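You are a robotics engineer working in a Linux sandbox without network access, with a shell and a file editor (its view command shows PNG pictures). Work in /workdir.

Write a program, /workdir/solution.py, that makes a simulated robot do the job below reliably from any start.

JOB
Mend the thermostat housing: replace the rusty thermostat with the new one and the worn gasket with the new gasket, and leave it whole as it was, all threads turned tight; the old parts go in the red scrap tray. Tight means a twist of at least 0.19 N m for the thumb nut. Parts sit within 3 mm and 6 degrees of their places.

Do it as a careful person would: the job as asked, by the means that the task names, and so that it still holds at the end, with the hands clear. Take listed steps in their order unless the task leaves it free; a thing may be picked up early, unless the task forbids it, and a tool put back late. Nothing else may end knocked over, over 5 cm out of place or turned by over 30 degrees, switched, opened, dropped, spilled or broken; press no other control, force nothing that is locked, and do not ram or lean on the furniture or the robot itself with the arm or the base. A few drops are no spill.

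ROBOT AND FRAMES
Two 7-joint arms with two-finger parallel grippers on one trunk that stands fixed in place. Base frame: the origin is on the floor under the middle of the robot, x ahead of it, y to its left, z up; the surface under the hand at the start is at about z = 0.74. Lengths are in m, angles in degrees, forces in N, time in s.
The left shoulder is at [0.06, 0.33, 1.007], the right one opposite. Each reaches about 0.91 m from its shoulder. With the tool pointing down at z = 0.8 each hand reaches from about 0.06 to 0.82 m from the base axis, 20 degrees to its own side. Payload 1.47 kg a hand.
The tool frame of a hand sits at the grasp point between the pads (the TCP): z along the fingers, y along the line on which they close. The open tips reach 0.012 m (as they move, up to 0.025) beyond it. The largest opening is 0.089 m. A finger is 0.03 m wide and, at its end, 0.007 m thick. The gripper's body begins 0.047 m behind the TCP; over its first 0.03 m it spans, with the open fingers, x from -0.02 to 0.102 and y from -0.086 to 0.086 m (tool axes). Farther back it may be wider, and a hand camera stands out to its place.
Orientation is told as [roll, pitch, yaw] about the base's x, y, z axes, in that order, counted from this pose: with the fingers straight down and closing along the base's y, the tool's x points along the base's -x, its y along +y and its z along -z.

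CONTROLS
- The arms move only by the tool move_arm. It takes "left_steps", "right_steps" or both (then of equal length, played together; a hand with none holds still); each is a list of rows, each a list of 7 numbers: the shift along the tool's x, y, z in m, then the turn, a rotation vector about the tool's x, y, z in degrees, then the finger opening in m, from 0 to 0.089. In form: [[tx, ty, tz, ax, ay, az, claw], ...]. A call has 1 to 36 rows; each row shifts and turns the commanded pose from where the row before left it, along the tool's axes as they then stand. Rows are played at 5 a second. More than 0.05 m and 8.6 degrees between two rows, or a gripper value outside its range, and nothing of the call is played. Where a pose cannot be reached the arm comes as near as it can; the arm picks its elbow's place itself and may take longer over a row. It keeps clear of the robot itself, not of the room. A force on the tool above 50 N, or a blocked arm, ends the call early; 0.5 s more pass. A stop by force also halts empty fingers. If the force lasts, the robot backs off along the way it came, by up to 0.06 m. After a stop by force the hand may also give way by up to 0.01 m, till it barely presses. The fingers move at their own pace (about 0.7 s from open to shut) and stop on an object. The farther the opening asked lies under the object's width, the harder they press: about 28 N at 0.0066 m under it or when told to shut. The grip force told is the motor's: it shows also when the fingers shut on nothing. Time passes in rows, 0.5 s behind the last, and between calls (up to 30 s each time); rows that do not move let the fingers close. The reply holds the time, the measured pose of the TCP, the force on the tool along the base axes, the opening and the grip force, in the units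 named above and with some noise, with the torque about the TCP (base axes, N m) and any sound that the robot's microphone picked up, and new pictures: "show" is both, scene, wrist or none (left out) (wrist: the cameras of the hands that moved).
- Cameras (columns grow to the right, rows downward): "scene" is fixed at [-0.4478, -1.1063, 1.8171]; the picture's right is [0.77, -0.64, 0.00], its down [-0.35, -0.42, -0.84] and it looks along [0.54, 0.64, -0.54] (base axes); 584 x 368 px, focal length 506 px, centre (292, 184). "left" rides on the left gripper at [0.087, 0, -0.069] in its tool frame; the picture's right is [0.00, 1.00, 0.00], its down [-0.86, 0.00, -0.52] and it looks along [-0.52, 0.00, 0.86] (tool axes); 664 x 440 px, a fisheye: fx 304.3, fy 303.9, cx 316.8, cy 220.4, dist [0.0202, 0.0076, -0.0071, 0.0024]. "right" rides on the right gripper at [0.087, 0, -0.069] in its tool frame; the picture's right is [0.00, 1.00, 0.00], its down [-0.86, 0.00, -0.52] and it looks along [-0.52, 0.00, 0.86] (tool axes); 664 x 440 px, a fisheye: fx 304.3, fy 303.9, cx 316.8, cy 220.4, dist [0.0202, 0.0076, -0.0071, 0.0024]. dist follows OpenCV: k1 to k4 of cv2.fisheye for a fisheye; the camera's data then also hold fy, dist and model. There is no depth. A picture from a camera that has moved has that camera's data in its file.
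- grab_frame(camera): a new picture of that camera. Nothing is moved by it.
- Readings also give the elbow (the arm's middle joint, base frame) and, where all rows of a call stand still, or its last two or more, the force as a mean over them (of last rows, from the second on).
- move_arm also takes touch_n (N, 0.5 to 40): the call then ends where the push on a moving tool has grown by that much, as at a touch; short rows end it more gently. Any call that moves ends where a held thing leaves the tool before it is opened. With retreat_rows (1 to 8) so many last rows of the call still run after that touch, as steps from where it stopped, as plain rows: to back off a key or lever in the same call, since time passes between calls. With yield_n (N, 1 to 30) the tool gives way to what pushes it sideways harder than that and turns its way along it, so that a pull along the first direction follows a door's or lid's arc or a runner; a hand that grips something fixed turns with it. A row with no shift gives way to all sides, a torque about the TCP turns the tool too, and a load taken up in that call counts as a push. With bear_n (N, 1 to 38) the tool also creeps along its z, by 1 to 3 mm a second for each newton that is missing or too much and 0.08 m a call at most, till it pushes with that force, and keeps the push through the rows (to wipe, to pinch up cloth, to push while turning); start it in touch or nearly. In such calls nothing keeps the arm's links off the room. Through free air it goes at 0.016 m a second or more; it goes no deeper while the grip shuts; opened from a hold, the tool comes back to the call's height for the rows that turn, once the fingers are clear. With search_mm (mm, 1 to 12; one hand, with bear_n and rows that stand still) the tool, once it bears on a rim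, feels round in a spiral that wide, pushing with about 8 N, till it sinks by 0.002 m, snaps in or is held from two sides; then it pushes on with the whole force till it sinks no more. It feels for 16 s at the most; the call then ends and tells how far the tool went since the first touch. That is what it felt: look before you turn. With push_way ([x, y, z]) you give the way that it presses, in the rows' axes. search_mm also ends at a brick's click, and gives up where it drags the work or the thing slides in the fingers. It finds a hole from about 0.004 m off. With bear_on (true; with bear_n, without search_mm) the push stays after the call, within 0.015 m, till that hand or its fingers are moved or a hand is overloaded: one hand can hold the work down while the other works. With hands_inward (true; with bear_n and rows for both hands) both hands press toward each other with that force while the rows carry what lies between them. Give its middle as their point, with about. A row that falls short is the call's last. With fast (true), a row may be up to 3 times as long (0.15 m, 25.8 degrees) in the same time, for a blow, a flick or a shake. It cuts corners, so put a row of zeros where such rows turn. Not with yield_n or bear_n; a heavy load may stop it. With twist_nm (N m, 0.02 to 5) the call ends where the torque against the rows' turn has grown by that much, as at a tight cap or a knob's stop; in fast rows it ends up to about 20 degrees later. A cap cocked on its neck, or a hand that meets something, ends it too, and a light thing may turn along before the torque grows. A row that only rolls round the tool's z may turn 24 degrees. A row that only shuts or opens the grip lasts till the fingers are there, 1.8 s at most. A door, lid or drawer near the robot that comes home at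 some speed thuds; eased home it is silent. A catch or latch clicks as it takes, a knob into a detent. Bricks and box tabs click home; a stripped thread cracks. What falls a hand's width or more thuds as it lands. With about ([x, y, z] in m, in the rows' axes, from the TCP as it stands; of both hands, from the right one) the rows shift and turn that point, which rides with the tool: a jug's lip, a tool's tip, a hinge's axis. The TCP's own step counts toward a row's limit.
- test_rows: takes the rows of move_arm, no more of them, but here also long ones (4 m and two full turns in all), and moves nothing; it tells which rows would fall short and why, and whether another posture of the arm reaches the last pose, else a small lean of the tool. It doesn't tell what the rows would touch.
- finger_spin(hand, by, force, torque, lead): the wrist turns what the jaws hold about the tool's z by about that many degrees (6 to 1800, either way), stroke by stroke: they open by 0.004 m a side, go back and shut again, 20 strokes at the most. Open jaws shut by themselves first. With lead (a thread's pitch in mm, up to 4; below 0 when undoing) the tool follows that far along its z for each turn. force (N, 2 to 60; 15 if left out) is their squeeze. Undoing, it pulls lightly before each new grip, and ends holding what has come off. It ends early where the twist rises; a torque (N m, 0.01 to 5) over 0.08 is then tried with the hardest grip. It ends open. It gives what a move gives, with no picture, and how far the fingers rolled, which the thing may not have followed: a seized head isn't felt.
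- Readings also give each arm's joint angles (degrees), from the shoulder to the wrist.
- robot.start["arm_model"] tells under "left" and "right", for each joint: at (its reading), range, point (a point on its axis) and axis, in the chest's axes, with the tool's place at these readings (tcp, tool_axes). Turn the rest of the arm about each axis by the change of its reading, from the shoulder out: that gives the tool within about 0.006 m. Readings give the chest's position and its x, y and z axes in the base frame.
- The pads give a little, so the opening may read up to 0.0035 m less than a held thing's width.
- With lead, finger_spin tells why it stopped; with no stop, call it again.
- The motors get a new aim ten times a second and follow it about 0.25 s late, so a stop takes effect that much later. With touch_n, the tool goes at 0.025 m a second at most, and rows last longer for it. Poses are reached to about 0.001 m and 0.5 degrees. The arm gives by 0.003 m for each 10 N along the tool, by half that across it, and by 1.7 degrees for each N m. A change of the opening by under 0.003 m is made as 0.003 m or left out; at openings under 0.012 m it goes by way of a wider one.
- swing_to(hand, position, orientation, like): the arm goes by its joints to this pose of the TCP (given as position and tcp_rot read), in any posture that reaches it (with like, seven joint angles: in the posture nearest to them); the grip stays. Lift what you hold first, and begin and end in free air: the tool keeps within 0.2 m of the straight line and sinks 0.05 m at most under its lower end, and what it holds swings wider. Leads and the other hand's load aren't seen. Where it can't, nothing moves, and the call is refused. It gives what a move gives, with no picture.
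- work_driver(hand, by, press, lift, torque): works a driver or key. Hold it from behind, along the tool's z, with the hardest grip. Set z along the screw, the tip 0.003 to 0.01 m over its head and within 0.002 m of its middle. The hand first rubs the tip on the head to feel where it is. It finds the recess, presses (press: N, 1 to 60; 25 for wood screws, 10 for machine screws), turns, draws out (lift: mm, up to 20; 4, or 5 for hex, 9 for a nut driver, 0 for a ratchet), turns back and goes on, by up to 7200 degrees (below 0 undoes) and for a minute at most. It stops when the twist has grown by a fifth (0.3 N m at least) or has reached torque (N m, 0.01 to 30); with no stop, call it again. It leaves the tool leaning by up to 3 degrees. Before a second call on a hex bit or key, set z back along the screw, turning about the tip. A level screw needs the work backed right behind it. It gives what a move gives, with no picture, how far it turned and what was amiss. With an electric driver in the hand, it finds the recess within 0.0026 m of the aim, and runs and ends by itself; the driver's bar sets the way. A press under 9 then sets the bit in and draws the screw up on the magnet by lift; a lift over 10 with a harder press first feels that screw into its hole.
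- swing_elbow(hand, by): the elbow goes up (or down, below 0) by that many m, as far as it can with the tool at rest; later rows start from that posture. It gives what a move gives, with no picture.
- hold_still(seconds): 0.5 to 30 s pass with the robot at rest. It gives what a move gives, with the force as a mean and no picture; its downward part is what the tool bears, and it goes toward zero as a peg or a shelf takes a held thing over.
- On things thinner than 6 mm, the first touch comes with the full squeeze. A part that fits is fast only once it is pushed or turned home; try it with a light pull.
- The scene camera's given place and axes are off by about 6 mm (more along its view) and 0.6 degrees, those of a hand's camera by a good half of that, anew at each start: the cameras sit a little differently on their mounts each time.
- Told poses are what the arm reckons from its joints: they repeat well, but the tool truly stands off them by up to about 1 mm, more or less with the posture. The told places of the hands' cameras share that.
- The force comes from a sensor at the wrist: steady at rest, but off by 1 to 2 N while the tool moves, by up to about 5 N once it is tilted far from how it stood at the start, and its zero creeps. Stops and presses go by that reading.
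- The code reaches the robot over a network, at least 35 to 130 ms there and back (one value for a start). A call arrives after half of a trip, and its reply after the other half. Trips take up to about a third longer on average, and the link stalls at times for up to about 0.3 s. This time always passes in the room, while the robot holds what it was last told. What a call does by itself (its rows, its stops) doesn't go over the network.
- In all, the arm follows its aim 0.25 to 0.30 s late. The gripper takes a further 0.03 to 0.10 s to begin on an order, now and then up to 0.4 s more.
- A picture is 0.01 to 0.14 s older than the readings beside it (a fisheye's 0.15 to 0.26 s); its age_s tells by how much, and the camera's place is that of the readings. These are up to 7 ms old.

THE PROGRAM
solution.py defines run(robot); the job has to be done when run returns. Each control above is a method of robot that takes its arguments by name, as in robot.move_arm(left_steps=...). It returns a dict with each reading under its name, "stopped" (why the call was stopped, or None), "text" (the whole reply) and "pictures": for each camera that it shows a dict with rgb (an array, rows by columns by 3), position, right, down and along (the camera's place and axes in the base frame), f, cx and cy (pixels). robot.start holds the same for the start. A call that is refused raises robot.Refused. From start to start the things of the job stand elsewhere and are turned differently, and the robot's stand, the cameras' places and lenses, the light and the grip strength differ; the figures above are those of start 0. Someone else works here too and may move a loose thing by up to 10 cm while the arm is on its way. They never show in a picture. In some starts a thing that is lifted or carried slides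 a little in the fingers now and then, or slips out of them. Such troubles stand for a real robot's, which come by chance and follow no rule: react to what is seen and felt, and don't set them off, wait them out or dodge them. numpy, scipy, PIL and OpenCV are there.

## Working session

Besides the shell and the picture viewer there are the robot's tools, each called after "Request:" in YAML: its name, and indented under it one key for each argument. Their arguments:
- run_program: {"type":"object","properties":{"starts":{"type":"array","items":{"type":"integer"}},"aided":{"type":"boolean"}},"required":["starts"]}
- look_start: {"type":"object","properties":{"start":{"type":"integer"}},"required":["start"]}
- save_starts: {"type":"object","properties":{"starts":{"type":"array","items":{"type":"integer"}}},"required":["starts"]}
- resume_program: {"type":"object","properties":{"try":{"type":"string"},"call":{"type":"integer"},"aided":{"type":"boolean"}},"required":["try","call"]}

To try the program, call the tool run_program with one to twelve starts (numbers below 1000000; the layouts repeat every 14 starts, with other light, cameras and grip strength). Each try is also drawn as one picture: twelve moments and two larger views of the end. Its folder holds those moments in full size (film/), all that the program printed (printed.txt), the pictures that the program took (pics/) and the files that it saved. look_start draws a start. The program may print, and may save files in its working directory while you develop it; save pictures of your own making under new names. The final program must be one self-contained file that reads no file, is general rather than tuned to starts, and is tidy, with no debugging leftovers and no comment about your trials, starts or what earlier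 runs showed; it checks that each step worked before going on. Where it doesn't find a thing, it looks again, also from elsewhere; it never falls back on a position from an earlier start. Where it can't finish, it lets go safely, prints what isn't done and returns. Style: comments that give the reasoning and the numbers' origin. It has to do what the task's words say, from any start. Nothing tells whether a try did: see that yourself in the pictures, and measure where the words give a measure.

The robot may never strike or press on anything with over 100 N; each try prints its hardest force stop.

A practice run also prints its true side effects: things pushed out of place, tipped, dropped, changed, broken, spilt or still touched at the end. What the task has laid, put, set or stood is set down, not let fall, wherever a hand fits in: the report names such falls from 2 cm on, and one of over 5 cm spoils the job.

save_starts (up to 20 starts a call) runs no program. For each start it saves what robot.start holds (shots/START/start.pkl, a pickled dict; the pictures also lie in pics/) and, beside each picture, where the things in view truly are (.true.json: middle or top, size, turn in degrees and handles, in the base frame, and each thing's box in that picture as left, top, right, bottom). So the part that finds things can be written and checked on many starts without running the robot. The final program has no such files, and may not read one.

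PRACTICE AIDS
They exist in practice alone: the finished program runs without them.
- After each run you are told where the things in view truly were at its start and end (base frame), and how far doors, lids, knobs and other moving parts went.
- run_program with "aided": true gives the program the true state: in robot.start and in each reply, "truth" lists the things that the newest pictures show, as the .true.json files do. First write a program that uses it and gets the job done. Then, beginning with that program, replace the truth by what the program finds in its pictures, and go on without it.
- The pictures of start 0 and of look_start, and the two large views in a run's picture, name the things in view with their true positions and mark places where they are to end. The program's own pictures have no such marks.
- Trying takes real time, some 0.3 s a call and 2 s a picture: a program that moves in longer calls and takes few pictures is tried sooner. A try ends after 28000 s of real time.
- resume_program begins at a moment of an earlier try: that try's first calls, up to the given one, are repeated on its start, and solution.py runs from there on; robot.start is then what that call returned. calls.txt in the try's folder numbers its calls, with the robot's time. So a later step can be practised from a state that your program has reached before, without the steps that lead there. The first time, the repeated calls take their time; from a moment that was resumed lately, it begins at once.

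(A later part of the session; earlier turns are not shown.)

```bash
cd /workdir/dev; sed -n 450,900p lib.py
```

```text
# ---------------------------------------------------------------------------
# Finding a shape in pictures
# ---------------------------------------------------------------------------

RANDOM = np.random.default_rng(0)


def spread_of(across, up, tilt, yaw):
    """How far off a pose may be (mm, mm, degrees, degrees), as three shifts and three turns."""
    return np.array([across * MM, across * MM, up * MM, tilt, tilt, yaw]) + 1e-9


def hidden(points, view, covers):
    """Which points lie behind one of covers, a list of (shape, frame)."""
    result = np.zeros(len(points), bool)
    for shape, frame in covers:
        back = inverse(frame)
        result |= shape.hides(carry_points(back, points), carry_points(back, view.camera()[:3, 3]))
    return result


def visible_edges(shape, frame, view, covers=(), most=400):
    edges = shape.seen_from(carry_points(inverse(frame), view.camera()[:3, 3]))
    shown = np.flatnonzero(~hidden(carry_points(frame, edges.point), view, covers))
    return pick_edges(edges, RANDOM.permutation(shown)[:most])


def likeness(view, edges, frames, across):
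    """For each of frames, how well the picture shows the edges there (at best near 1).

    It compares the places that lie `across` to either side of each edge: the inner
    one should have the piece's colour, the outer one not, and at least they should
    differ. Each colour counts alike, so that a small brass sleeve is missed as much
    as a big black head."""
    if not len(edges.point):
        return np.zeros(len(frames))
    step = max(across, 1.5 * view.pixel_size(carry_points(frames[0], edges.point[0])))
    inner, outer = (view.project((edges.point + side * step * edges.out) @ frames[:, :3, :3].transpose(0, 2, 1)
                                 + frames[:, None, :3, 3]) for side in (-1, 1))
    weight = sample(view.clear, (inner + outer) / 2) * edges.length
    differ = ramp(np.linalg.norm(sample(view.tone, inner) - sample(view.tone, outer), axis=-1), 0.3, 2)

    def mean(values, which):
        # What is mostly out of sight counts for less.
        return (values * weight[:, which]).sum(1) / np.maximum(weight[:, which].sum(1), 0.5 * edges.length[which].sum())

    scores = []
    for colour in sorted(set(edges.colour[edges.rim])):
        which = edges.rim & (edges.colour == colour)
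        inside, outside = (sample(view.colours[colour], pixels[:, which]) for pixels in (inner, outer))
        scores.append(mean(inside * (1 - outside), which))
    return 0.7 * np.mean(scores or [0], axis=0) + 0.3 * mean(differ, slice(None))


def scan(shape, colour, rests, view, xs, ys, covers=(), most=4):
    """The likeliest poses of a shape within the ranges xs and ys, by trying a whole grid.

    rests are the poses that it may have at the origin of the bench."""
    step = shape.radius / 7
    spots = np.stack(np.meshgrid(np.arange(*xs, step), np.arange(*ys, step), [BENCH]), -1).reshape(-1, 3)
    height = Z * np.mean([carry_points(rest, shape.middle)[2] for rest in rests])

    def share(name, middles, probes):
        pixels = view.project(middles[:, None] + level(probes, 0) * shape.radius)
        return (sample(view.colours[name], pixels) * sample(view.clear, pixels)).mean(1)

    # Only spots are tried that show the colour and have some bench or tray round them,
    # or lie on something low, such as the housing's base.
    spots = spots[share(colour, spots + height, np.vstack([ring(0.25, corners=5), ring(0.55, corners=9)])) > 0.1]
    spots = spots[(share("ground", spots, ring(1.15, corners=12)) > 0.2) | hidden(spots, view, covers)]
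    spots = spots[~hidden(spots + height, view, covers)]
    # Within a tile the shape is seen from much the same side, so its edges are worked out once.
    tiles = np.floor(spots[:, :2] / max(0.15, 2 * shape.radius)) @ (1, 1000)
    found = []
    for tile in np.unique(tiles):
        for rest in rests:
            frames = np.tile(rest, ((tiles == tile).sum(), 1, 1))
            frames[:, :3, 3] += spots[tiles == tile]
            edges = visible_edges(shape, frames[len(frames) // 2], view, most=80)
            score = likeness(view, edges, frames, 0.6 * step)
            found += [(score[k], frames[k]) for k in np.argsort(-score)[:3]]
    best = []
    for _, frame in sorted(found, key=lambda pair: -pair[0]):
        gaps = [np.linalg.norm(carry_points(frame - other, shape.points), axis=1).mean() for other in best]
        if len(best) < most and min(gaps, default=1) > 0.4 * shape.radius:
            best.append(frame)
    return best


def settle(shape, frame, views, spread, covers=(), about=None, rounds=10):
    """The pose near frame that looks best, by a random search that narrows down.

    The spread counts in the axes of `about`, or else in the base's at the shape's middle."""
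    about = pose(carry_points(frame, shape.middle)) if about is None else about
    edges = [visible_edges(shape, frame, view, covers, 160) for view in views]
    middle, scatter = np.zeros(6), np.eye(6)
    for _ in range(rounds):
        tries = RANDOM.multivariate_normal(middle, scatter, 200)
        tries[0] = middle
        changes = tries * spread
        frames = np.tile(np.eye(4), (len(tries), 1, 1))
        frames[:, :3, :3] = turn(changes[:, 3:])
        frames[:, :3, 3] = changes[:, :3]
        frames = about @ frames @ inverse(about) @ frame
        across = min(np.std(changes[:, :3], axis=0).max() / 2, shape.radius / 12)
        score = np.mean([likeness(v, e, frames, across) for v, e in zip(views, edges)], axis=0)
        best = tries[np.argsort(0.003 * (tries ** 2).sum(1) - score)[:20]]
        middle, scatter = best.mean(0), 0.3 * scatter + np.cov(best.T)
    return nudged(frame, middle * spread, about)


Match = namedtuple("Match", "point pixel normal weight length")


def match_edges(shape, frame, view, covers, reach):
    """Look up to reach pixels to both sides of each edge for the true one."""
    edges = visible_edges(shape, frame, view, covers)
    pixels = view.project(carry_points(frame, edges.point))
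    normal = view.project(carry_points(frame, edges.point + 0.2 * MM * edges.out)) - pixels
    length = edges.length * np.linalg.norm(normal, axis=1) / (0.2 * MM)
    normal = unit(normal)
    offsets = np.arange(-reach - 1, reach + 1.1, 0.5)
    line = pixels[:, None] + offsets[:, None] * normal[:, None]
    tangent = normal[:, None, ::-1] * (1, -1)
    profile = np.mean([sample(view.light, line + k * tangent) for k in (-1, 0, 1)], axis=0)
    # Scaled so that a step counts as it would in view.tone.
    profile *= 0.23 * (profile.mean(1, keepdims=True) + 1) ** -0.77
    slope = np.linalg.norm(profile[:, 2:] - profile[:, :-2], axis=2)
    offsets, rows = offsets[2:-2], np.arange(len(pixels))
    peaks = slope[:, 1:-1] * (slope[:, 1:-1] >= np.maximum(slope[:, :-2], slope[:, 2:]))
    # Of two edges, the nearer is taken unless the other is much sharper.
    at = np.argmax(np.sqrt(peaks) * np.exp(-(offsets / reach) ** 2), axis=1)
    before, top, after = (slope[rows, at + k] for k in range(3))
    offset = offsets[at] + 0.25 * np.clip((after - before) / (2 * top - before - after + 1e-6), -1, 1)
    found = pixels + offset[:, None] * normal
    # A crease within 4 pixels of a rim would be mistaken for it.
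    to_rim = pixels[:, None] - pixels[edges.rim]
    crowded = (np.abs((to_rim * normal[:, None]).sum(2)) < 4) & (np.linalg.norm(to_rim, axis=2) < 7)
    usable = np.minimum(length, 6) * (sample(view.clear, found) > 0.99) * (edges.rim | ~crowded.any(1))
    return Match(edges.point, found, normal, usable * ramp(peaks[rows, at], 0.15, 0.6), usable)


# The score (0 to 1) is the geometric mean of the likeness and of the share of the
# edges that lie within a pixel of a true one.
Fit = namedtuple("Fit", "frame score")
# The cameras are off by a good half of 6 mm and 0.6 degrees, more along their view.
MOUNT_SPREAD = spread_of(2, 5, 0.25, 0.25)


def refine(shape, frame, views, spread, covers=(), about=None, reaches=(3, 2, 1.5), finger_views=()):
    """Fit the edges to a fraction of a pixel.

    With finger_views, pictures of the open fingers, the camera's mount is fitted too."""
    about = pose(carry_points(frame, shape.middle)) if about is None else about
    mount = finger_views[0].mount if finger_views else None
    unknown = np.concatenate([np.zeros(6), mount.change / MOUNT_SPREAD if mount else []])

    def sightings(values):
        if mount:
            mount.change = values[6:] * MOUNT_SPREAD
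        where = nudged(frame, values[:6] * spread, about)
        return [(shape, where, view, covers) for view in views] + [(FINGERS, v.tool, v, ()) for v in finger_views]

    def misses(values):
        return np.concatenate([((view.project(carry_points(where, match.point)) - match.pixel) * match.normal).sum(1)
                               for (_, where, view, _), match in zip(sightings(values), matches)])

    for reach in reaches:
        matches = [match_edges(*sighting, reach) for sighting in sightings(unknown)]
        weight = np.concatenate([match.weight for match in matches])
        miss = misses(unknown)
        rates = np.array([(misses(unknown + nudge) - miss) / 0.001 for nudge in 0.001 * np.eye(len(unknown))]).T
        step = np.zeros(len(unknown))
        for _ in range(4):
            # Neighbouring errors are alike, so 20 pixels of edge count as one measurement
            # good to 0.3 pixels. A stray match counts less the farther off it is.
            trust = weight / 20 / 0.3 ** 2 / (1 + ((miss + rates @ step) / (0.5 * reach)) ** 2) ** 2
            step = -np.linalg.solve((rates.T * trust) @ rates + np.eye(len(step)), (rates.T * trust) @ miss + unknown)
        unknown = unknown + step
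    quality = (weight * (np.abs(misses(unknown)) < 1)).sum() / (sum(match.length.sum() for match in matches) + 20)
    fitted = nudged(frame, unknown[:6] * spread, about)
    alike = [likeness(view, visible_edges(shape, fitted, view, covers), fitted[None], MM)[0] for view in views]
    return Fit(fitted, np.sqrt(quality * max(alike, default=0)))


def align_camera(view):
    """Correct a camera's mount by where it shows its own open fingers."""
    view.mount.change = np.zeros(6)
    seen = settle(FINGERS, view.tool, [view], spread_of(4, 6, 0, 0), about=view.tool, rounds=14)
    view.mount.change[:3] = view.told[:3, :3].T @ (view.tool - seen)[:3, 3]
    refine(FINGERS, view.tool, [], spread_of(0, 0, 0, 0), reaches=(4, 3, 2, 1.5), finger_views=[view])


# ---------------------------------------------------------------------------
# The arms
# ---------------------------------------------------------------------------

DOWN = np.diag([-1.0, 1.0, -1.0])  # the tool's axes at roll, pitch and yaw 0
WIDE, SHUT = 0.089, 0.0
STILL = np.zeros(6)


def tool_down(place, yaw):
    return pose(place, turn(Z * yaw) @ DOWN)


def backed(tool, by):
    return shifted(tool, -by * tool[:3, 2])


def lifted(tool, by):
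    """The tool moved as straight up as it can go along its pads."""
    return shifted(tool, by * unit(Z - tool[2, 1] * tool[:3, 1]))


class Arm:
    """The joints of one arm, from robot.start["arm_model"]."""

    def __init__(self, start, name):
        model = start["arm_model"][name]
        self.side = 1 if name == "left" else -1
        chest = pose(start["chest position"], np.array(start["chest axes"]).T)
        self.at, self.range = np.array(model["at"]), np.array(model["range"])
        self.points = carry_points(chest, np.array(model["point"]))
        self.axes = unit(np.array(model["axis"]) @ chest[:3, :3].T)
        self.home = chest @ pose(model["tcp"], Rotation.from_matrix(np.array(model["tool_axes"]).T).as_matrix())
        self.shoulder = self.points[0]

    def chain(self, joints):
        """The tool's pose at these joint angles, and each joint's point and axis."""
        moved, points, axes = np.eye(4), [], []
        for point, axis, spin in zip(self.points, self.axes, turn(self.axes * (joints - self.at)[:, None])):
            points.append(carry_points(moved, point))
            axes.append(moved[:3, :3] @ axis)
            moved = moved @ pose(point - spin @ point, spin)
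        return moved @ self.home, np.array(points), np.array(axes)

    def posture(self, tool, spare=1):
        """Joint angles for a tool pose with the elbow up, or None if out of reach.

        The third joint sets the elbow. It is turned aside only where the last joint
        would otherwise stand at its stop. Plans keep some reach to spare, as things
        turn out to be a little off; the move itself (spare 0) may use it up."""
        out = tool[:3, 3] - 0.247 * tool[:3, 2] - self.shoulder  # the wrist is 0.247 m behind the TCP
        if not 0.27 + 0.03 * spare < np.linalg.norm(out) < 0.73:
            return None
        heading = np.degrees(np.arctan2(out[1], out[0]))
        wound = np.degrees(np.arctan2(-out @ tool[:3, 1], -out @ tool[:3, 0])) % 360 - 180
        free = [0, 1, 3, 4, 5, 6]
        for elbow in (0, 25, -25):
            joints = np.array([-self.side * heading, 20, elbow, 90, 0, 70, self.side * wound])
            for _ in range(15):
                now, points, axes = self.chain(joints)
                miss = np.r_[tool[:3, 3] - now[:3, 3], np.radians(turn_vector(tool[:3, :3] @ now[:3, :3].T))]
                if np.abs(miss).max() < 1e-4:
                    break
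                rates = np.hstack([np.cross(axes, now[:3, 3] - points), axes])[free].T
                step = np.degrees(np.linalg.lstsq(rates, miss, rcond=None)[0])
                joints[free] += step / max(1, np.abs(step).max() / 25)
            else:
                return None
            joints[6] = (joints[6] + 180) % 360 - 180
            # The elbow is straight near 25 degrees and the wrist at 0: both are stayed away from.
            if joints[3] < 34 + 5 * spare or joints[5] < 7 + 8 * spare:
                return None
            if np.all((joints > self.range[:, 0] + 4) & (joints < self.range[:, 1] - 4)):
                return joints
        return None

    def roll_room(self, joints, way):
        """How far the tool can roll (way 1 screws in, -1 out) till the last joint is 17 degrees off its stop."""
        if joints is None:
            return -np.inf
        tool, _, axes = self.chain(joints)
        return self.range[6, 1] - 17 - way * np.sign(axes[6] @ tool[:3, 2]) * joints[6]


class Hand:
    """One arm in motion. It keeps track of the commanded pose, from which all rows count."""

    def __init__(self, robot, name, readings):
        self.robot, self.name, self.readings = robot, name, readings
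        self.arm = Arm(robot.start, name)
        self.mount = Mount(robot.start["pictures"][name], self.tool())
        self.aim = self.tool()
        self.opening = WIDE
        self.part = self.grip = self.held = None  # what it holds, how, and its pose in the tool's frame
        self.housing = None  # where this arm reckons the housing to be; the arms differ by up to 1 mm

    def read(self, what):
        return np.array(self.readings[f"{self.name}_{what}"], float)

    def tool(self):
        axes = Rotation.from_euler("xyz", self.read("tcp_rot"), degrees=True).as_matrix()
        return pose(self.read("position"), axes @ DOWN)

    def call(self, control, **options):
        """Any control; True if it was stopped early. It keeps up with where a held part is."""
        try:
            reply = getattr(self.robot, control)(**options)
        except self.robot.Refused as refusal:
            self.aim = self.tool()
            raise Refusal(f"a move was refused ({refusal})") from None
        self.readings.update(reply)
        if reply["stopped"]:
            self.aim = self.tool()
        if self.part:
            self.part.frame = self.tool() @ self.held
            if not self.gripping():
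                part, self.part, self.aim = self.part, None, self.tool()
                part.lose()
                part.slipped = True
                raise Mishap("it slipped out of the fingers")
        return bool(reply["stopped"])

    def gripping(self):
        """The pads give by up to 3.5 mm; empty jaws go on to the opening asked."""
        return abs(self.read("width") - self.grip.width) < 5 * MM

    def play(self, rows, **options):
        """Play rows (shift, turn and, if it differs from the present one, opening); True if stopped early."""
        steps = [[float(value) for value in (*row, self.opening)[:7]] for row in rows]
        for first in range(0, len(steps), 36):
            for row in steps[first:first + 36]:
                self.aim = self.aim @ pose(row[:3], turn(row[3:6]))
            if self.call("move_arm", **{f"{self.name}_steps": steps[first:first + 36]}, **options):
                return True
        return False

    def set_opening(self, opening):
        if opening != self.opening:
            self.opening = opening
            self.play([STILL])

    def rows_to(self, goal, step=0.02):
        change = inverse(self.aim) @ goal
        shift, spin = change[:3, 3], turn_vector(change[:3, :3])
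        count = max(1, int(np.ceil(max(np.linalg.norm(shift) / step, np.linalg.norm(spin) / 8))))
        return [(*(turn(-spin * k / count) @ shift / count), *(spin / count)) for k in range(count)]

    def go(self, goal):
        if self.play(self.rows_to(goal)):
            raise Mishap("the hand met something")

    def feel(self, by, step, touch):
        """Shift in rows of `step` until the push has grown by `touch` N; True at a touch."""
        return self.play(self.rows_to(shifted(self.aim, by), step), touch_n=touch)

    def slide(self, by):
        """Feel along the fingers, if at all; True at a touch."""
        return by != 0 and self.feel(by * self.aim[:3, 2], 3 * MM, 5)

    def home_in(self, goal):
        """Take out the last millimetre. The joints stick and slip, so 70 % is corrected at a time."""
        self.play(self.rows_to(goal) + [STILL])
        for _ in range(3):
            tool = self.tool()
            miss, spin = (goal - tool)[:3, 3], turn_vector(goal[:3, :3] @ tool[:3, :3].T)
            if np.linalg.norm(miss[:2]) < 0.3 * MM and np.linalg.norm(spin) < 0.3:
                break
            self.play(self.rows_to(nudged(self.aim, 0.7 * np.r_[miss, spin], pose(tool[:3, 3]))) + [STILL])

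    def swing(self, goal, joints, splits=2):
        """A swing that strays far from the straight line is refused; it is then made in halves."""
        angles = Rotation.from_matrix(goal[:3, :3] @ DOWN).as_euler("xyz", degrees=True)
        try:
            if self.call("swing_to", hand=self.name, position=goal[:3, 3].tolist(),
                         orientation=angles.tolist(), like=joints.tolist()):
                raise Mishap("the arm was stopped on its way")
        except Refusal:
            if not splits:
                raise
            halfway = (self.read("joint angles") + joints) / 2
            self.swing(self.arm.chain(halfway)[0], halfway, splits - 1)
            self.swing(goal, joints, splits - 1)
        self.aim = goal

    def roll_room(self, way):
        return self.arm.roll_room(self.read("joint angles"), way)

    def look(self):
        """A picture. It is up to 0.26 s old, so the arm first gets time to come to rest."""
        self.play([STILL], show="wrist")
        return self.view(self.read("width"))

    def view(self, opening):
        return View(self.readings["pictures"][self.name], self.mount, self.tool(), opening)


def roll_rows(angle, pitch=0.0):
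    """Rows that roll the tool, at most 24 degrees each, and follow a thread."""
    count = max(1, int(np.ceil(abs(angle) / 24)))
    return [(0, 0, pitch * angle / count / 360, 0, 0, angle / count)] * count


# ---------------------------------------------------------------------------
# The things of the job
# ---------------------------------------------------------------------------

HOVER = 0.055  # the hand looks from this far off; a carried part then clears the clutter


class Grip:
    """A way to hold a part: the pads press at a point of it, `depth` beyond the TCP (all in mm).

    Leaning (about the closing line) and rolling (across it) make the arm reach farther.
    A rolled part swings flat against the pads as it is lifted. Only a square grip
    is used to fit a part into the housing."""

    porch = 0.0  # the last stretch of the fingers' way in, which is along their length
    give = 8 * MM  # how much higher the pads may sit and still hold

    def __init__(self, point, yaw, depth, width, opening, lean=0, roll=0, aside=0):
        self.width, self.opening, self.square = width * MM, opening * MM, lean == roll == 0
        flat = turn(Z * yaw) @ DOWN @ turn(Y * lean)
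        self.flat, self.rolled = (pose((point - axes @ (aside, 0, depth)) * MM, axes)
                                  for axes in (flat, flat @ turn(X * roll)))

    def poses(self, part, frame):
        """The tool's pose to take a part at frame, and the part's pose in the hand after that.

        The lowest corner of a finger stays 1.8 mm over what the part rests on."""
        corners = carry_points(frame @ self.rolled, np.vstack(finger_boxes(self.opening)))
        lift = Z * np.clip(max(part.underside(frame), BENCH) + 1.8 * MM - corners[:, 2].min(), 0, self.give)
        return shifted(frame @ self.rolled, lift), inverse(shifted(frame @ self.flat, lift)) @ frame

    def hover(self, tool):
        return lifted(backed(tool, self.porch), HOVER)


class Pinch(Grip):
    """A random grip on a handle: from any side, with any spot of the pads' first centimetre."""

    porch, give = 0.03, MM

    def __init__(self, point, line, width):
        self.width, self.opening, self.square = width * MM, (width + 10) * MM, False
        axes = turn(swing_between(Y, line)) @ turn(Y * RANDOM.uniform(0, 360)) @ turn(Z * RANDOM.choice((0, 180)))
        spot = (RANDOM.uniform(-9, 9), 0, finger_tip(self.opening) / MM - RANDOM.uniform(5, 11))
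        self.flat = self.rolled = pose((point - axes @ spot) * MM, axes)


class Thing:
    """Something to be found on the bench.

    Turns about z in steps of `period` degrees leave it as it was. A search tries
    yaws in steps of `stride` and accepts a fit that scores at least `bar`."""

    beyond = 0.15  # it is looked for from this x on

    def __init__(self, name, shape, colour, period, stride, spread, bar, body=None):
```

```bash
cd /workdir/dev; sed -n 900,1400p lib.py
```

```text
    def __init__(self, name, shape, colour, period, stride, spread, bar, body=None):
        self.name, self.shape, self.colour, self.spread, self.bar = name, shape, colour, spread, bar
        self.body = body or shape
        self.turns = [spun(yaw) for yaw in range(0, 360, period)]
        self.rests = [spun(yaw) for yaw in range(0, period, stride)]
        self.frame = None  # its pose, as long as that is known
        self.last = None  # the place where it was known to be before

    def lose(self):
        self.frame, self.last = None, self.frame[:3, 3]

    def middle(self):
        return carry_points(self.frame, self.shape.middle)

    def underside(self, frame):
        return carry_points(frame, self.shape.points)[:, 2].min()

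    def alike(self, frame):
        return [frame @ spin for spin in self.turns]


def fallen(frame):
    """Up to 30 degrees a part only leans on something; let go, it would stand again."""
    return tilt_of(frame) > 30


class Part(Thing):
    """A thing that the hands move.

    seat    its pose in the housing's frame
    mouth   how far over the seat it first needs to be on the mark
    grips   ways to hold it while it stands, the best first
    waist   where to hold it when it has fallen: point, depth, width and opening as in Grip
    facets  the waist can be gripped at yaws of this many degrees apart
    lying   how it comes to rest when it falls, as (tilt, low side)
    stages  the tilts at which it can be let go on its way back to standing
    handles all else that the pads can press on, as (point, closing line, width)"""

    facets = 1
    slipped = False

    def resting(self, tilt, side):
        """Its pose when it rests at the origin with that tilt."""
        axes = turn(Y * tilt) @ turn(-Z * side)
        return pose((*-(axes @ self.shape.middle)[:2], -(self.shape.points @ axes[2]).min()), axes)

    def attitude(self):
        """Its pose when it rests at the origin, tilted about as it is now."""
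        tilt = min([0] + [tilt for tilt, _ in self.lying], key=lambda tilt: abs(tilt - tilt_of(self.frame)))
        return self.resting(tilt, low_side(self.frame)) if tilt else np.eye(4)

    def fallen_rests(self):
        return [spun(yaw) @ self.resting(*way) for way in self.lying for yaw in range(0, 360, 20)]

    def hinge_side(self, frame):
        return self.facets * round(low_side(frame) / self.facets)

    def grips_at(self, frame, square):
        """A fallen part is gripped on a level line, about which it can be turned up.

        The hand best leans 30 degrees toward its top, which leaves room for that turn."""
        if not fallen(frame):
            return [grip for grip in self.grips if grip.square or not square]
        point, *sizes = self.waist
        return [Grip(point, self.hinge_side(frame) + 90 + 90 * side, *sizes, side * (tilt_of(frame) - lean))
                for lean in (30, 20, 40, 10, 50, 0, -15, -30) for side in (-1, 1) if not square]

    def pinches(self):
        """Some 3000 ways to get at it where it lies awkwardly, those from straight above first."""
        grips = [Pinch(*handle) for handle in self.handles for _ in range(3000 // len(self.handles) // len(self.turns))]
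        return sorted(grips, key=lambda grip: min((frame @ grip.flat)[2, 2] for frame in self.alike(self.frame)))


class Nut(Part):
    mouth = 8 * MM
    grips = [Grip((0, 0, 27), 0, 16, 25.7, 34, lean) for lean in (0, 20, -20)]
    waist, lying, stages = ((0, 0, 25.6), 18, 25.7, 40), [(80, 0), (180, 0)], (0, 80, 120)
    handles = [((0, 0, 25.6), Y, 25.7), ((0, 0, 0), Y, 18), ((0, 0, 15), Z, 30.5)]  # its head, its sleeve, its ends

    def __init__(self, side):
        super().__init__(f"{'left' if side > 0 else 'right'} thumb nut", NUT, "black", 15, 15,
                         spread_of(2, 0.3, 0, 0), 0.58)
        self.seat = pose(np.array([0, side * STUD, 78]) * MM)


class Outlet(Part):
    seat, mouth = pose(Z * 68 * MM), 18 * MM
    grips = [Grip((3, 0, 50), yaw, 15, 33.9, 52, lean) for lean in (0, 20, -20) for yaw in (0, 180)]
    # The pipe's bend leaves only its flanks to the pads.
    waist, facets = ((3, 0, 50), 15, 33.9, 52), 180
    lying, stages = [(87, 23), (87, -23), (117, 160), (117, -160)], (0, 20, 35)
    # Its neck, the ears of its flange, and two places all round its spout.
    handles = [((3, 0, 50), Y, 33.9)] + [((0, y, 4.6), Z, 8.2) for y in (-56, 56)]
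    handles += [(point, turn(Y * 47) @ turn(Z * yaw) @ X, 34)
                for point in ((17, 0, 67), (26, 0, 75)) for yaw in range(0, 180, 30)]

    def __init__(self):
        super().__init__("water outlet", OUTLET, "grey", 360, 10, spread_of(4, 0.3, 0, 5), 0.48)


class Gasket(Part):
    seat, mouth = pose(Z * 64 * MM), 22 * MM
    # It is held by a tab, best with the camera over the ring, which the fingers would else hide.
    # Leaning fingers take the tab with their lower corner, which would otherwise meet the bench.
    grips = [Grip((-51.5, 0, 6), yaw, 20, 17.8, 30, lean, roll, -9 * np.sign(lean))
             for roll in (0, 10, -10) for lean in (0, 12, -12, 24, -24, 36, -36) for yaw in (180, 0) if yaw or lean]
    # Far off, with its tabs to the sides, a tab is taken the thin way, over the 3.6 mm thick ring.
    grips += [Grip((-51.4, 0, 5.2 + abs(lean) / 15), yaw, 25, 8.4, 22, lean, 0, -11 * np.sign(lean))
              for lean in (24, -24, 36, -36, 48, -48) for yaw in (90, 270)]
    waist, facets = ((-51.5, 0, 6), 20, 17.8, 30), 360
    lying, stages = [(180, 0)], (0, 55, 70)
    # A tab at its top, at its foot and the thin way, and an ear by its faces.
    handles = [((-51.5, 0, 11), Y, 17.8), ((-51.5, 0, 1), Y, 17.8), ((-51.4, 0, 12), X, 8.4), ((0, 60, 1.8), Z, 3.6)]

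    def __init__(self, name, colour):
        super().__init__(name, gasket_shape(colour), colour, 180, 10, spread_of(5, 6, 8, 6), 0.5)
        # It often lies with one side on something else.
        self.rests = [shifted(rest, Z * 6 * MM) for rest in self.rests]


class Thermostat(Part):
    seat, mouth = pose(Z * 34.5 * MM), 4 * MM
    # It is held by its bridge, with the lower corners of the fingers just over the dome.
    grips = [Grip((0, 0, max(35, 33.5 + abs(lean) / 4)), 90, 25, 11.9, 30, lean)
             for lean in (0, 10, -10, 20, -20, 30, -30, 40, -40, 50, -50, 58, -58)]
    # Far off, it is taken by the rim of its disc, which lets the hand lean any way.
    grips += [Grip((0, 0, 27.8), yaw, 12, 53.8, 70, lean)
              for lean in (35, -35, 48, -48, 58, -58) for yaw in range(0, 180, 20)]
    waist, stages = ((0, 0, 27.8), 12, 53.8, 70), (0, 59, 129)
    lying = [(tilt, side) for tilt in (59, 129) for side in (0, 45, 90, 135)] + [(180, 0)]
    # Its bridge, and all round its body and the rim of its disc.
    handles = [((0, 0, 43), X, 11.9)] + [((0, 0, z), turn(Z * yaw) @ X, width)
                                         for z, width in ((6, 29.5), (27.8, 53.8)) for yaw in range(0, 180, 30)]

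    def __init__(self, name, metal, dome):
        super().__init__(name, thermostat_shape(metal, dome), dome, 180, 30, spread_of(3, 0.3, 0, 20), 0.55)


# ---------------------------------------------------------------------------
# What is known of the bench
# ---------------------------------------------------------------------------

CELL = 0.01
CLUTTER = 0.033  # the other things that lie about are no higher than this
ASKEW = spread_of(5, 5, 12, 12)


class Bench:
    """Where the things of the job are, and where the bench top is bare."""

    def __init__(self):
        self.housing = Thing("housing", HOUSING, "black", 180, 8, spread_of(8, 0, 0, 5), 0.4)
        self.leaflet = Thing("leaflet", LEAFLET, "grey", 360, 8, spread_of(20, 0, 0, 5), 0.5)
        # It faces the robot from the back of the bench; the floor in front is as grey as it is.
        self.leaflet.rests, self.leaflet.beyond = [spun(yaw) for yaw in range(-60, 61, 8)], 0.5
        self.tray = Thing("scrap tray", TRAY, "red", 180, 8, spread_of(8, 0, 0, 5), 0.6, TRAY_WALLS)
        self.nuts, self.outlet = [Nut(1), Nut(-1)], Outlet()
        self.old_gasket, self.new_gasket = Gasket("worn gasket", "rust"), Gasket("new gasket", "blue")
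        self.old_thermostat = Thermostat("rusty thermostat", "rust", "rust")
        self.new_thermostat = Thermostat("new thermostat", "grey", "brass")
        self.parts = [*self.nuts, self.outlet, self.old_gasket, self.new_gasket,
                      self.old_thermostat, self.new_thermostat]
        self.things = [self.housing, self.leaflet, self.tray, *self.parts]
        # A map of all that the arms reach: 1 is bare, 0 is taken, 0.5 has not been seen.
        xs, ys = np.meshgrid(np.arange(0.15, 1.05, CELL), np.arange(-0.9, 0.9, CELL), indexing="ij")
        self.cells = np.stack([xs, ys, np.full_like(xs, BENCH)], -1)
        self.bare = np.full(xs.shape, 0.5)
        self.wall = 0.0  # a wall rises at the bench's left end: the y up to which the top has been seen

    def others(self, *but):
        return [(thing.body, thing.frame) for thing in self.things if thing.frame is not None and thing not in but]

    def cell_of(self, points):
        index = np.round((points - self.cells[0, 0])[..., :2] / CELL).astype(np.int32)
        return np.clip(index, 0, np.array(self.bare.shape, np.int32) - 1)

    def note(self, view):
        """Enter a picture in the map. Far off, low things hide too much behind them."""
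        pixels = view.project(self.cells)
        sight = view.camera()[:3, 3] - self.cells
        seen = (sample(view.clear, pixels) > 0.99) & (unit(sight)[..., 2] > 0.5)
        seen[seen] = ~hidden(self.cells[seen], view, self.others())
        self.bare[seen] = sample(view.colours["bench"], pixels)[seen]
        self.wall = self.cells[0, (self.bare > 0.7).sum(0) >= 5, 1].max(initial=self.wall)

    def clutter_under(self, points):
        """Of the points that are low enough to meet clutter, the share that is not over bare bench."""
        low = points[points[:, 2] < BENCH + CLUTTER]
        return 1 - self.bare[tuple(self.cell_of(low).T)].mean() if len(low) else 0

    def room_for(self, part):
        """For each cell, the gap that the part would have all round if it stood there."""
        free = (self.bare > 0.7).astype(np.uint8)
        for shape, frame in self.others(part):
            cv2.fillConvexPoly(free, cv2.convexHull(self.cell_of(carry_points(frame, shape.points))[:, ::-1].copy()), 0)
        radius = np.linalg.norm(part.shape.points[:, :2], axis=1).max()
        return (cv2.distanceTransform(free, cv2.DIST_L2, 5) - 1) * CELL - radius

    def spots(self, part, near):
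        """Bare places for a part, the nearest first.

        A gap of 5 cm for the fingers is worth a detour, and so is keeping away from
        the front edge, over which a part that slips might roll."""
        room = self.room_for(part)
        cost = (np.linalg.norm((self.cells - near)[..., :2], axis=-1) + 4 * np.maximum(0.05 - room, 0)
                + 2 * np.maximum(self.housing.middle()[0] - 0.18 - self.cells[..., 0], 0))
        cost[room < 0.012] = np.inf
        while np.isfinite(cost.min()):
            spot = self.cells[np.unravel_index(cost.argmin(), cost.shape)]
            cost[np.linalg.norm(self.cells - spot, axis=-1) < 0.03] = np.inf
            yield spot

    def doubt(self, part, frame):
        """What comes off a fit's score where a part could not well lie.

        It cannot be where its twin is (the other nut, say), nor sunk in the bench, the housing
        or the leaflet. Afloat it may still rest on some clutter, so that counts for little."""
        twins = [twin for twin in self.parts
                 if type(twin) is type(part) and twin is not part and twin.frame is not None]
        if any(np.linalg.norm(carry_points(frame, part.shape.middle) - twin.middle()) < 0.01 for twin in twins):
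            return 1
        if self.housing.frame is not None and apart(frame, self.seat_of(part))[0] < 0.03:
            return 0  # the shapes do not tell a bore from solid metal
        sunk, afloat = (min(part.underside(frame) - BENCH, clearance(part.shape, frame, things))
                        for things in (self.others(self.tray, *self.parts), self.others(part)))
        return 0.4 * ramp(-sunk, 3 * MM, 10 * MM) + 0.08 * ramp(afloat, 3 * MM, 7 * MM)

    def best_fit(self, thing, frames, views, spread, about=None):
        """The best of the fits from frames. A part that is held is fitted `about` the pads."""
        fits = [refine(thing.shape, frame, views, spread, self.others(thing), about) for frame in frames]
        if thing in self.parts and about is None:
            fits = [Fit(frame, score - self.doubt(thing, frame)) for frame, score in fits]
        return max(fits, key=lambda fit: fit.score, default=Fit(thing.frame, 0))

    def guesses(self, thing, rests, view, middle, reach):
        xs, ys = (max(middle[0] - reach, thing.beyond), middle[0] + reach), (middle[1] - reach, middle[1] + reach)
        return scan(thing.shape, thing.colour, rests, view, xs, ys, self.others(thing))

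    def fit_upright(self, thing, views, middle, reach):
        frames = [settle(thing.shape, frame, [view], thing.spread, self.others(thing)) for view in views
                  for frame in self.guesses(thing, thing.rests, view, middle, reach)]
        return self.best_fit(thing, frames, views, thing.spread)

    def fit_askew(self, part, frames, views):
        for spread in (ASKEW, ASKEW / 2):
            frames = [settle(part.shape, frame, views, spread, self.others(part)) for frame in frames]
        return self.best_fit(part, frames, views, ASKEW / 2)

    def fit_lost(self, part, views, middle, reach):
        """A lost part may stand, or lie any way round; one lost over the housing may be on top of it.

        With more freedom any fit gets a little better, so a fallen pose has to be clearly so."""
        fits = [self.fit_upright(part, views, middle, reach)]
        frames = [frame for view in views for rests in (part.rests, part.fallen_rests())
                  for frame in self.guesses(part, rests, view, middle, reach)]
        seat = self.seat_of(part)
        if np.linalg.norm(middle[:2] - seat[:2, 3]) < 0.06:
            fits.append(self.best_fit(part, [seat], views, spread_of(0.5, 0.3, 0, 10)))
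            frames += [shifted(seat, Z * height * MM) for height in (5, 10, 15, 20)]
        plain, askew = max(fits, key=lambda fit: fit.score), self.fit_askew(part, frames, views)
        return askew if askew.score > plain.score + 0.05 else plain

    def search(self, thing, views, middle=(0.6, 0), reach=0.7):
        """Look for a thing all over the pictures; True if it was found."""
        fit = self.fit_upright(thing, views, middle, reach)
        if fit.score >= thing.bar:
            thing.frame = fit.frame
        return fit.score >= thing.bar

    def track(self, thing, view, spread=None, about=None):
        """Find a thing again at or near its known pose; True if it is there.

        Most likely it is just where it should be. That reading is given up only for
        a clearly better one. It needs less proof than a search, the least for a part in
        the housing or on its head, of which little stands out against the bench."""
        spread = thing.spread if spread is None else spread
        near = self.best_fit(thing, [thing.frame], [view], spread * (0.4, 0.4, 0.4, 0.1, 0.1, 0.4), about)
        rough = settle(thing.shape, thing.frame, [view], spread, self.others(thing), about)
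        far = self.best_fit(thing, [thing.frame, rough], [view], spread, about)
        fit = near if near.score > far.score - 0.04 else far
        faint = fit is near and thing in self.parts and (self.seated(thing) or fallen(thing.frame))
        bar = thing.bar * (0.6 if faint else 0.8)
        if fit.score >= bar:
            thing.frame = fit.frame
        return fit.score >= bar

    def confirm(self, thing, view, spread=None):
        """Check a loose thing in a fresh picture. Someone may have moved it by up to 10 cm."""
        if not (self.track(thing, view, spread) or self.search(thing, [view], thing.middle(), 0.14)):
            thing.lose()
            raise Mishap(f"the {thing.name} is not where it was")

    def assemble(self, frame):
        """Note the housing as it is at first, with the old parts in it."""
        self.housing.frame = frame
        for part in (*self.nuts, self.outlet, self.old_gasket, self.old_thermostat):
            part.frame = self.seat_of(part)

    def seat_of(self, part):
        return self.housing.frame @ part.seat

    def seated(self, part):
        """In its place, to a little less than the job's 3 mm and 6 degrees."""
        if part.frame is None:
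            return False
        middle = pose(part.shape.middle)
        misses = [apart(part.frame @ middle, seat @ middle) for seat in part.alike(self.seat_of(part))]
        return any(shift < 2 * MM and (angle < 4 or isinstance(part, Nut)) for shift, angle in misses)

    def laid_aside(self, part):
        return not fallen(part.frame) and part.underside(part.frame) < BENCH + 0.02

    def on_stud(self, part):
        miss = (part.frame - self.seat_of(part))[:3, 3]
        return isinstance(part, Nut) and np.linalg.norm(miss[:2]) < 4 * MM and abs(miss[2]) < 12 * MM

    def in_tray(self, part):
        points = carry_points(inverse(self.tray.frame) @ part.frame, part.shape.points)
        return np.all(np.abs(points[:, :2]) < (0.112, 0.077)) and points[:, 2].min() < 0.012


# ---------------------------------------------------------------------------
# Getting about: which hand, which grip, which way
# ---------------------------------------------------------------------------

OVERHEAD = 1.08  # at this height of the TCP the hand clears the leaflet, the tallest thing

Way = namedtuple("Way", "hand grip source goal")


def rise(part, frame):
    """How far a part goes straight up from a pose: off the housing, till it is 2 cm over the 86 mm studs."""
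    height = part.underside(frame) - BENCH
    return HOVER if height < 0.02 else max(0.106 - height, 0.02)


class Mover:
    """Moves one hand at a time, while the other waits at its side."""

    def __init__(self, robot):
        self.robot, self.bench = robot, Bench()
        readings = dict(robot.start)
        self.hands = [Hand(robot, name, readings) for name in ("left", "right")]
        self.hand = self.hands[0]
        self.failed = []  # poses of the tool at which the present part could not be taken or left

    def gap_at(self, tool, opening, floor, part=None, held=None):
        """The least gap of the gripper, with a part it holds, to the known things, the wall and a level floor."""
        bodies = [(gripper(opening), tool)] + ([] if held is None else [(part.shape, tool @ held)])
        points = np.vstack([carry_points(frame, shape.points) for shape, frame in bodies])
        return min(points[:, 2].min() - floor, self.bench.wall - points[:, 1].max(),
                   *(clearance(shape, frame, self.bench.others(part)) for shape, frame in bodies))

    def strain(self, hand, tools, before):
        """How awkward a short path is for an arm that comes from the joint angles `before`.

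        It is inf if the path is out of reach or needs the wrist rewound on the way."""
        postures = [hand.arm.posture(tool) for tool in tools]
        if any(joints is None for joints in postures) or np.ptp(postures, axis=0).max() > 40:
            return np.inf
        joints = np.array(postures)
        return (max(np.abs(joints[:, 6]).max() - 145, 0) / 15 + max(60 - joints[:, 3].min(), 0) / 10
                + np.abs(joints[0] - before).max() / 200)

    def effort(self, hand, grip, part, frame, before):
        """The cost of taking or leaving a part at a pose; inf if that cannot be done."""
        if (frame @ grip.rolled)[2, 2] > -0.15:  # the hand has to come from above
            return np.inf
        tool = grip.poses(part, frame)[0]
        if any(np.all(np.less(apart(tool, other), (0.01, 18))) for other in self.failed):
            return np.inf
        body = carry_points(tool, BODY.wire)
        if body[:, 2].min() < BENCH + 8 * MM or self.bench.clutter_under(body) > 0.1:
            return np.inf
        porch, fingers = backed(tool, grip.porch), gripper(grip.opening)
        path = [tool, porch, lifted(porch, HOVER / 3), lifted(porch, HOVER * 2 / 3)]
        # A pinch comes from any side, so the part itself may be in its way.
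        if grip.porch and any(clearance(fingers, spot, [(part.shape, frame)]) < MM for spot in path):
            return np.inf
        cost = self.strain(hand, [tool, grip.hover(tool), shifted(porch, Z * rise(part, frame))], before)
        if cost == np.inf or any(self.gap_at(spot, grip.opening, BENCH, part) < MM for spot in path):
            return np.inf
        tips = carry_points(tool, np.vstack(finger_boxes(grip.opening)[::4]))
        return cost + 3 * self.bench.clutter_under(tips) + 5 * abs(tool[2, 1])  # best with the pads level

    def easiest(self, hand, grip, part, frames, source=None):
        before = hand.read("joint angles") if source is None else hand.arm.posture(grip.poses(part, source)[0])
        costs = [self.effort(hand, grip, part, frame, before) for frame in frames]
        return frames[np.argmin(costs)] if min(costs, default=np.inf) < np.inf else None

    def plan(self, part, frame, grips, places):
        """A hand and one of grips that take a part from frame to the first of places that they can.

        Each place is a list of poses that serve equally well."""
        hands = sorted(self.hands, key=lambda hand: hand is not self.hand)
        starts = ((hand, grip, self.easiest(hand, grip, part, part.alike(frame))) for grip in grips for hand in hands)
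        starts = list(islice((start for start in starts if start[2] is not None), 80))
        for goals in places if starts else []:
            for hand, grip, source in starts:
                goal = self.easiest(hand, grip, part, goals, source)
                if goal is not None:
                    return Way(hand, grip, source, goal)
        return None

    def raised(self, tool, height):
        """A pose at that height over tool, drawn in toward the shoulder as far as the reach asks."""
        inward = unit((self.hand.arm.shoulder - tool[:3, 3]) * (1, 1, 0))
        poses = [shifted(tool, Z * max(height - tool[2, 3], 0) + inward * by) for by in np.arange(0, 0.2, 0.02)]
        return next((above for above in poses if self.hand.arm.posture(above) is not None), tool)

    def headroom(self, tool):
        """The gap that the hand, with what it holds, would have to everything at this pose."""
        hand = self.hand
        if hand.part:
            return self.gap_at(tool, hand.grip.opening, BENCH + CLUTTER, hand.part, hand.held)
        return self.gap_at(tool, hand.opening, BENCH + CLUTTER)

    def passable(self, postures):
        """Whether swings through these postures keep 1 cm from all things, or nearly as much as the two ends do."""
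        def gap(joints):
            return self.headroom(self.hand.arm.chain(joints)[0])

        least = max(min(0.012, gap(postures[0]), gap(postures[-1])) - 2 * MM, 2 * MM)
        return all(gap(a + (b - a) * share) > least for a, b in zip(postures, postures[1:])
                   for share in np.linspace(0, 1, int(np.abs(b - a).max() / 2.5) + 3)[1:])

    def get_clear(self):
        """Rise straight up until the hand is free to swing."""
        hand = self.hand
        lift = next((by for by in np.arange(0, 0.12, 0.005) if self.headroom(shifted(hand.aim, Z * by)) > 8 * MM), 0)
        if lift and hand.feel(Z * lift, 5 * MM, 15):
            raise Mishap("the hand is caught on something")

    def travel(self, goal):
        """Swing to a pose by the lowest clear route: what slips then has not far to fall."""
        hand = self.hand
        self.get_clear()
        routes = [[goal]]
        for height in np.arange(min(hand.aim[2, 3], goal[2, 3]) + 0.03, OVERHEAD + 0.06, 0.03):
            first, last = self.raised(hand.aim, height), self.raised(goal, height)
            routes += [[last, goal], [first, goal], [first, last, goal]]
        for route in routes:
            postures = [hand.arm.posture(tool, spare=0) for tool in route]
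            if all(joints is not None for joints in postures) and self.passable([hand.read("joint angles")] + postures):
                for tool, joints in zip(route, postures):
                    hand.swing(tool, joints)
                return
        raise Mishap("there is no clear way for the hand")

    def head_for(self, above, tool):
        """Travel to a pose above the tool's next one. If that fails, the next plan chooses another."""
        try:
            self.travel(above)
        except Mishap:
            self.failed.append(tool)
            raise

    def park(self):
        side = self.hand.arm.side
        self.travel(tool_down((0.30, 0.46 * side, OVERHEAD), 90 * side))

    def use(self, hand):
        if hand is not self.hand:
            self.park()
            self.hand = hand

    def look(self):
        view = self.hand.look()
        self.bench.note(view)
        return view

    def viewpoint(self, hand, point, distance, sides):
        """A pose with the fingers pointing at a point, leaning outward no more than the reach asks.

        sides are the yaws to choose from; at 0 the camera is toward the shoulder."""
        out = unit((point - hand.arm.shoulder) * (1, 1, 0))
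        heading = np.degrees(np.arctan2(out[1], out[0]))
        for lean in (0, 12, 24, 36, 48):
            for side in sides:
                axes = turn(np.cross(out, Z) * lean) @ turn(Z * (heading + side)) @ DOWN
                tool = backed(pose(point, axes), distance)
                if hand.arm.posture(tool) is not None and self.gap_at(tool, WIDE, BENCH + CLUTTER) > 0.015:
                    return tool
        return None

    def look_round(self, point, distance):
        """Pictures of a point from two opposite sides, from farther off if there is no room."""
        self.hand.set_opening(WIDE)
        views = []
        for side in (1, -1):
            tools = (self.viewpoint(self.hand, point, distance + more, side * np.array([90, 60, 120, 30]))
                     for more in (0, 0.05, 0.1))
            tool = next((tool for tool in tools if tool is not None), None)
            if tool is not None:
                self.travel(tool)
                views.append(self.look())
        return views


# ---------------------------------------------------------------------------
# Handling parts
```

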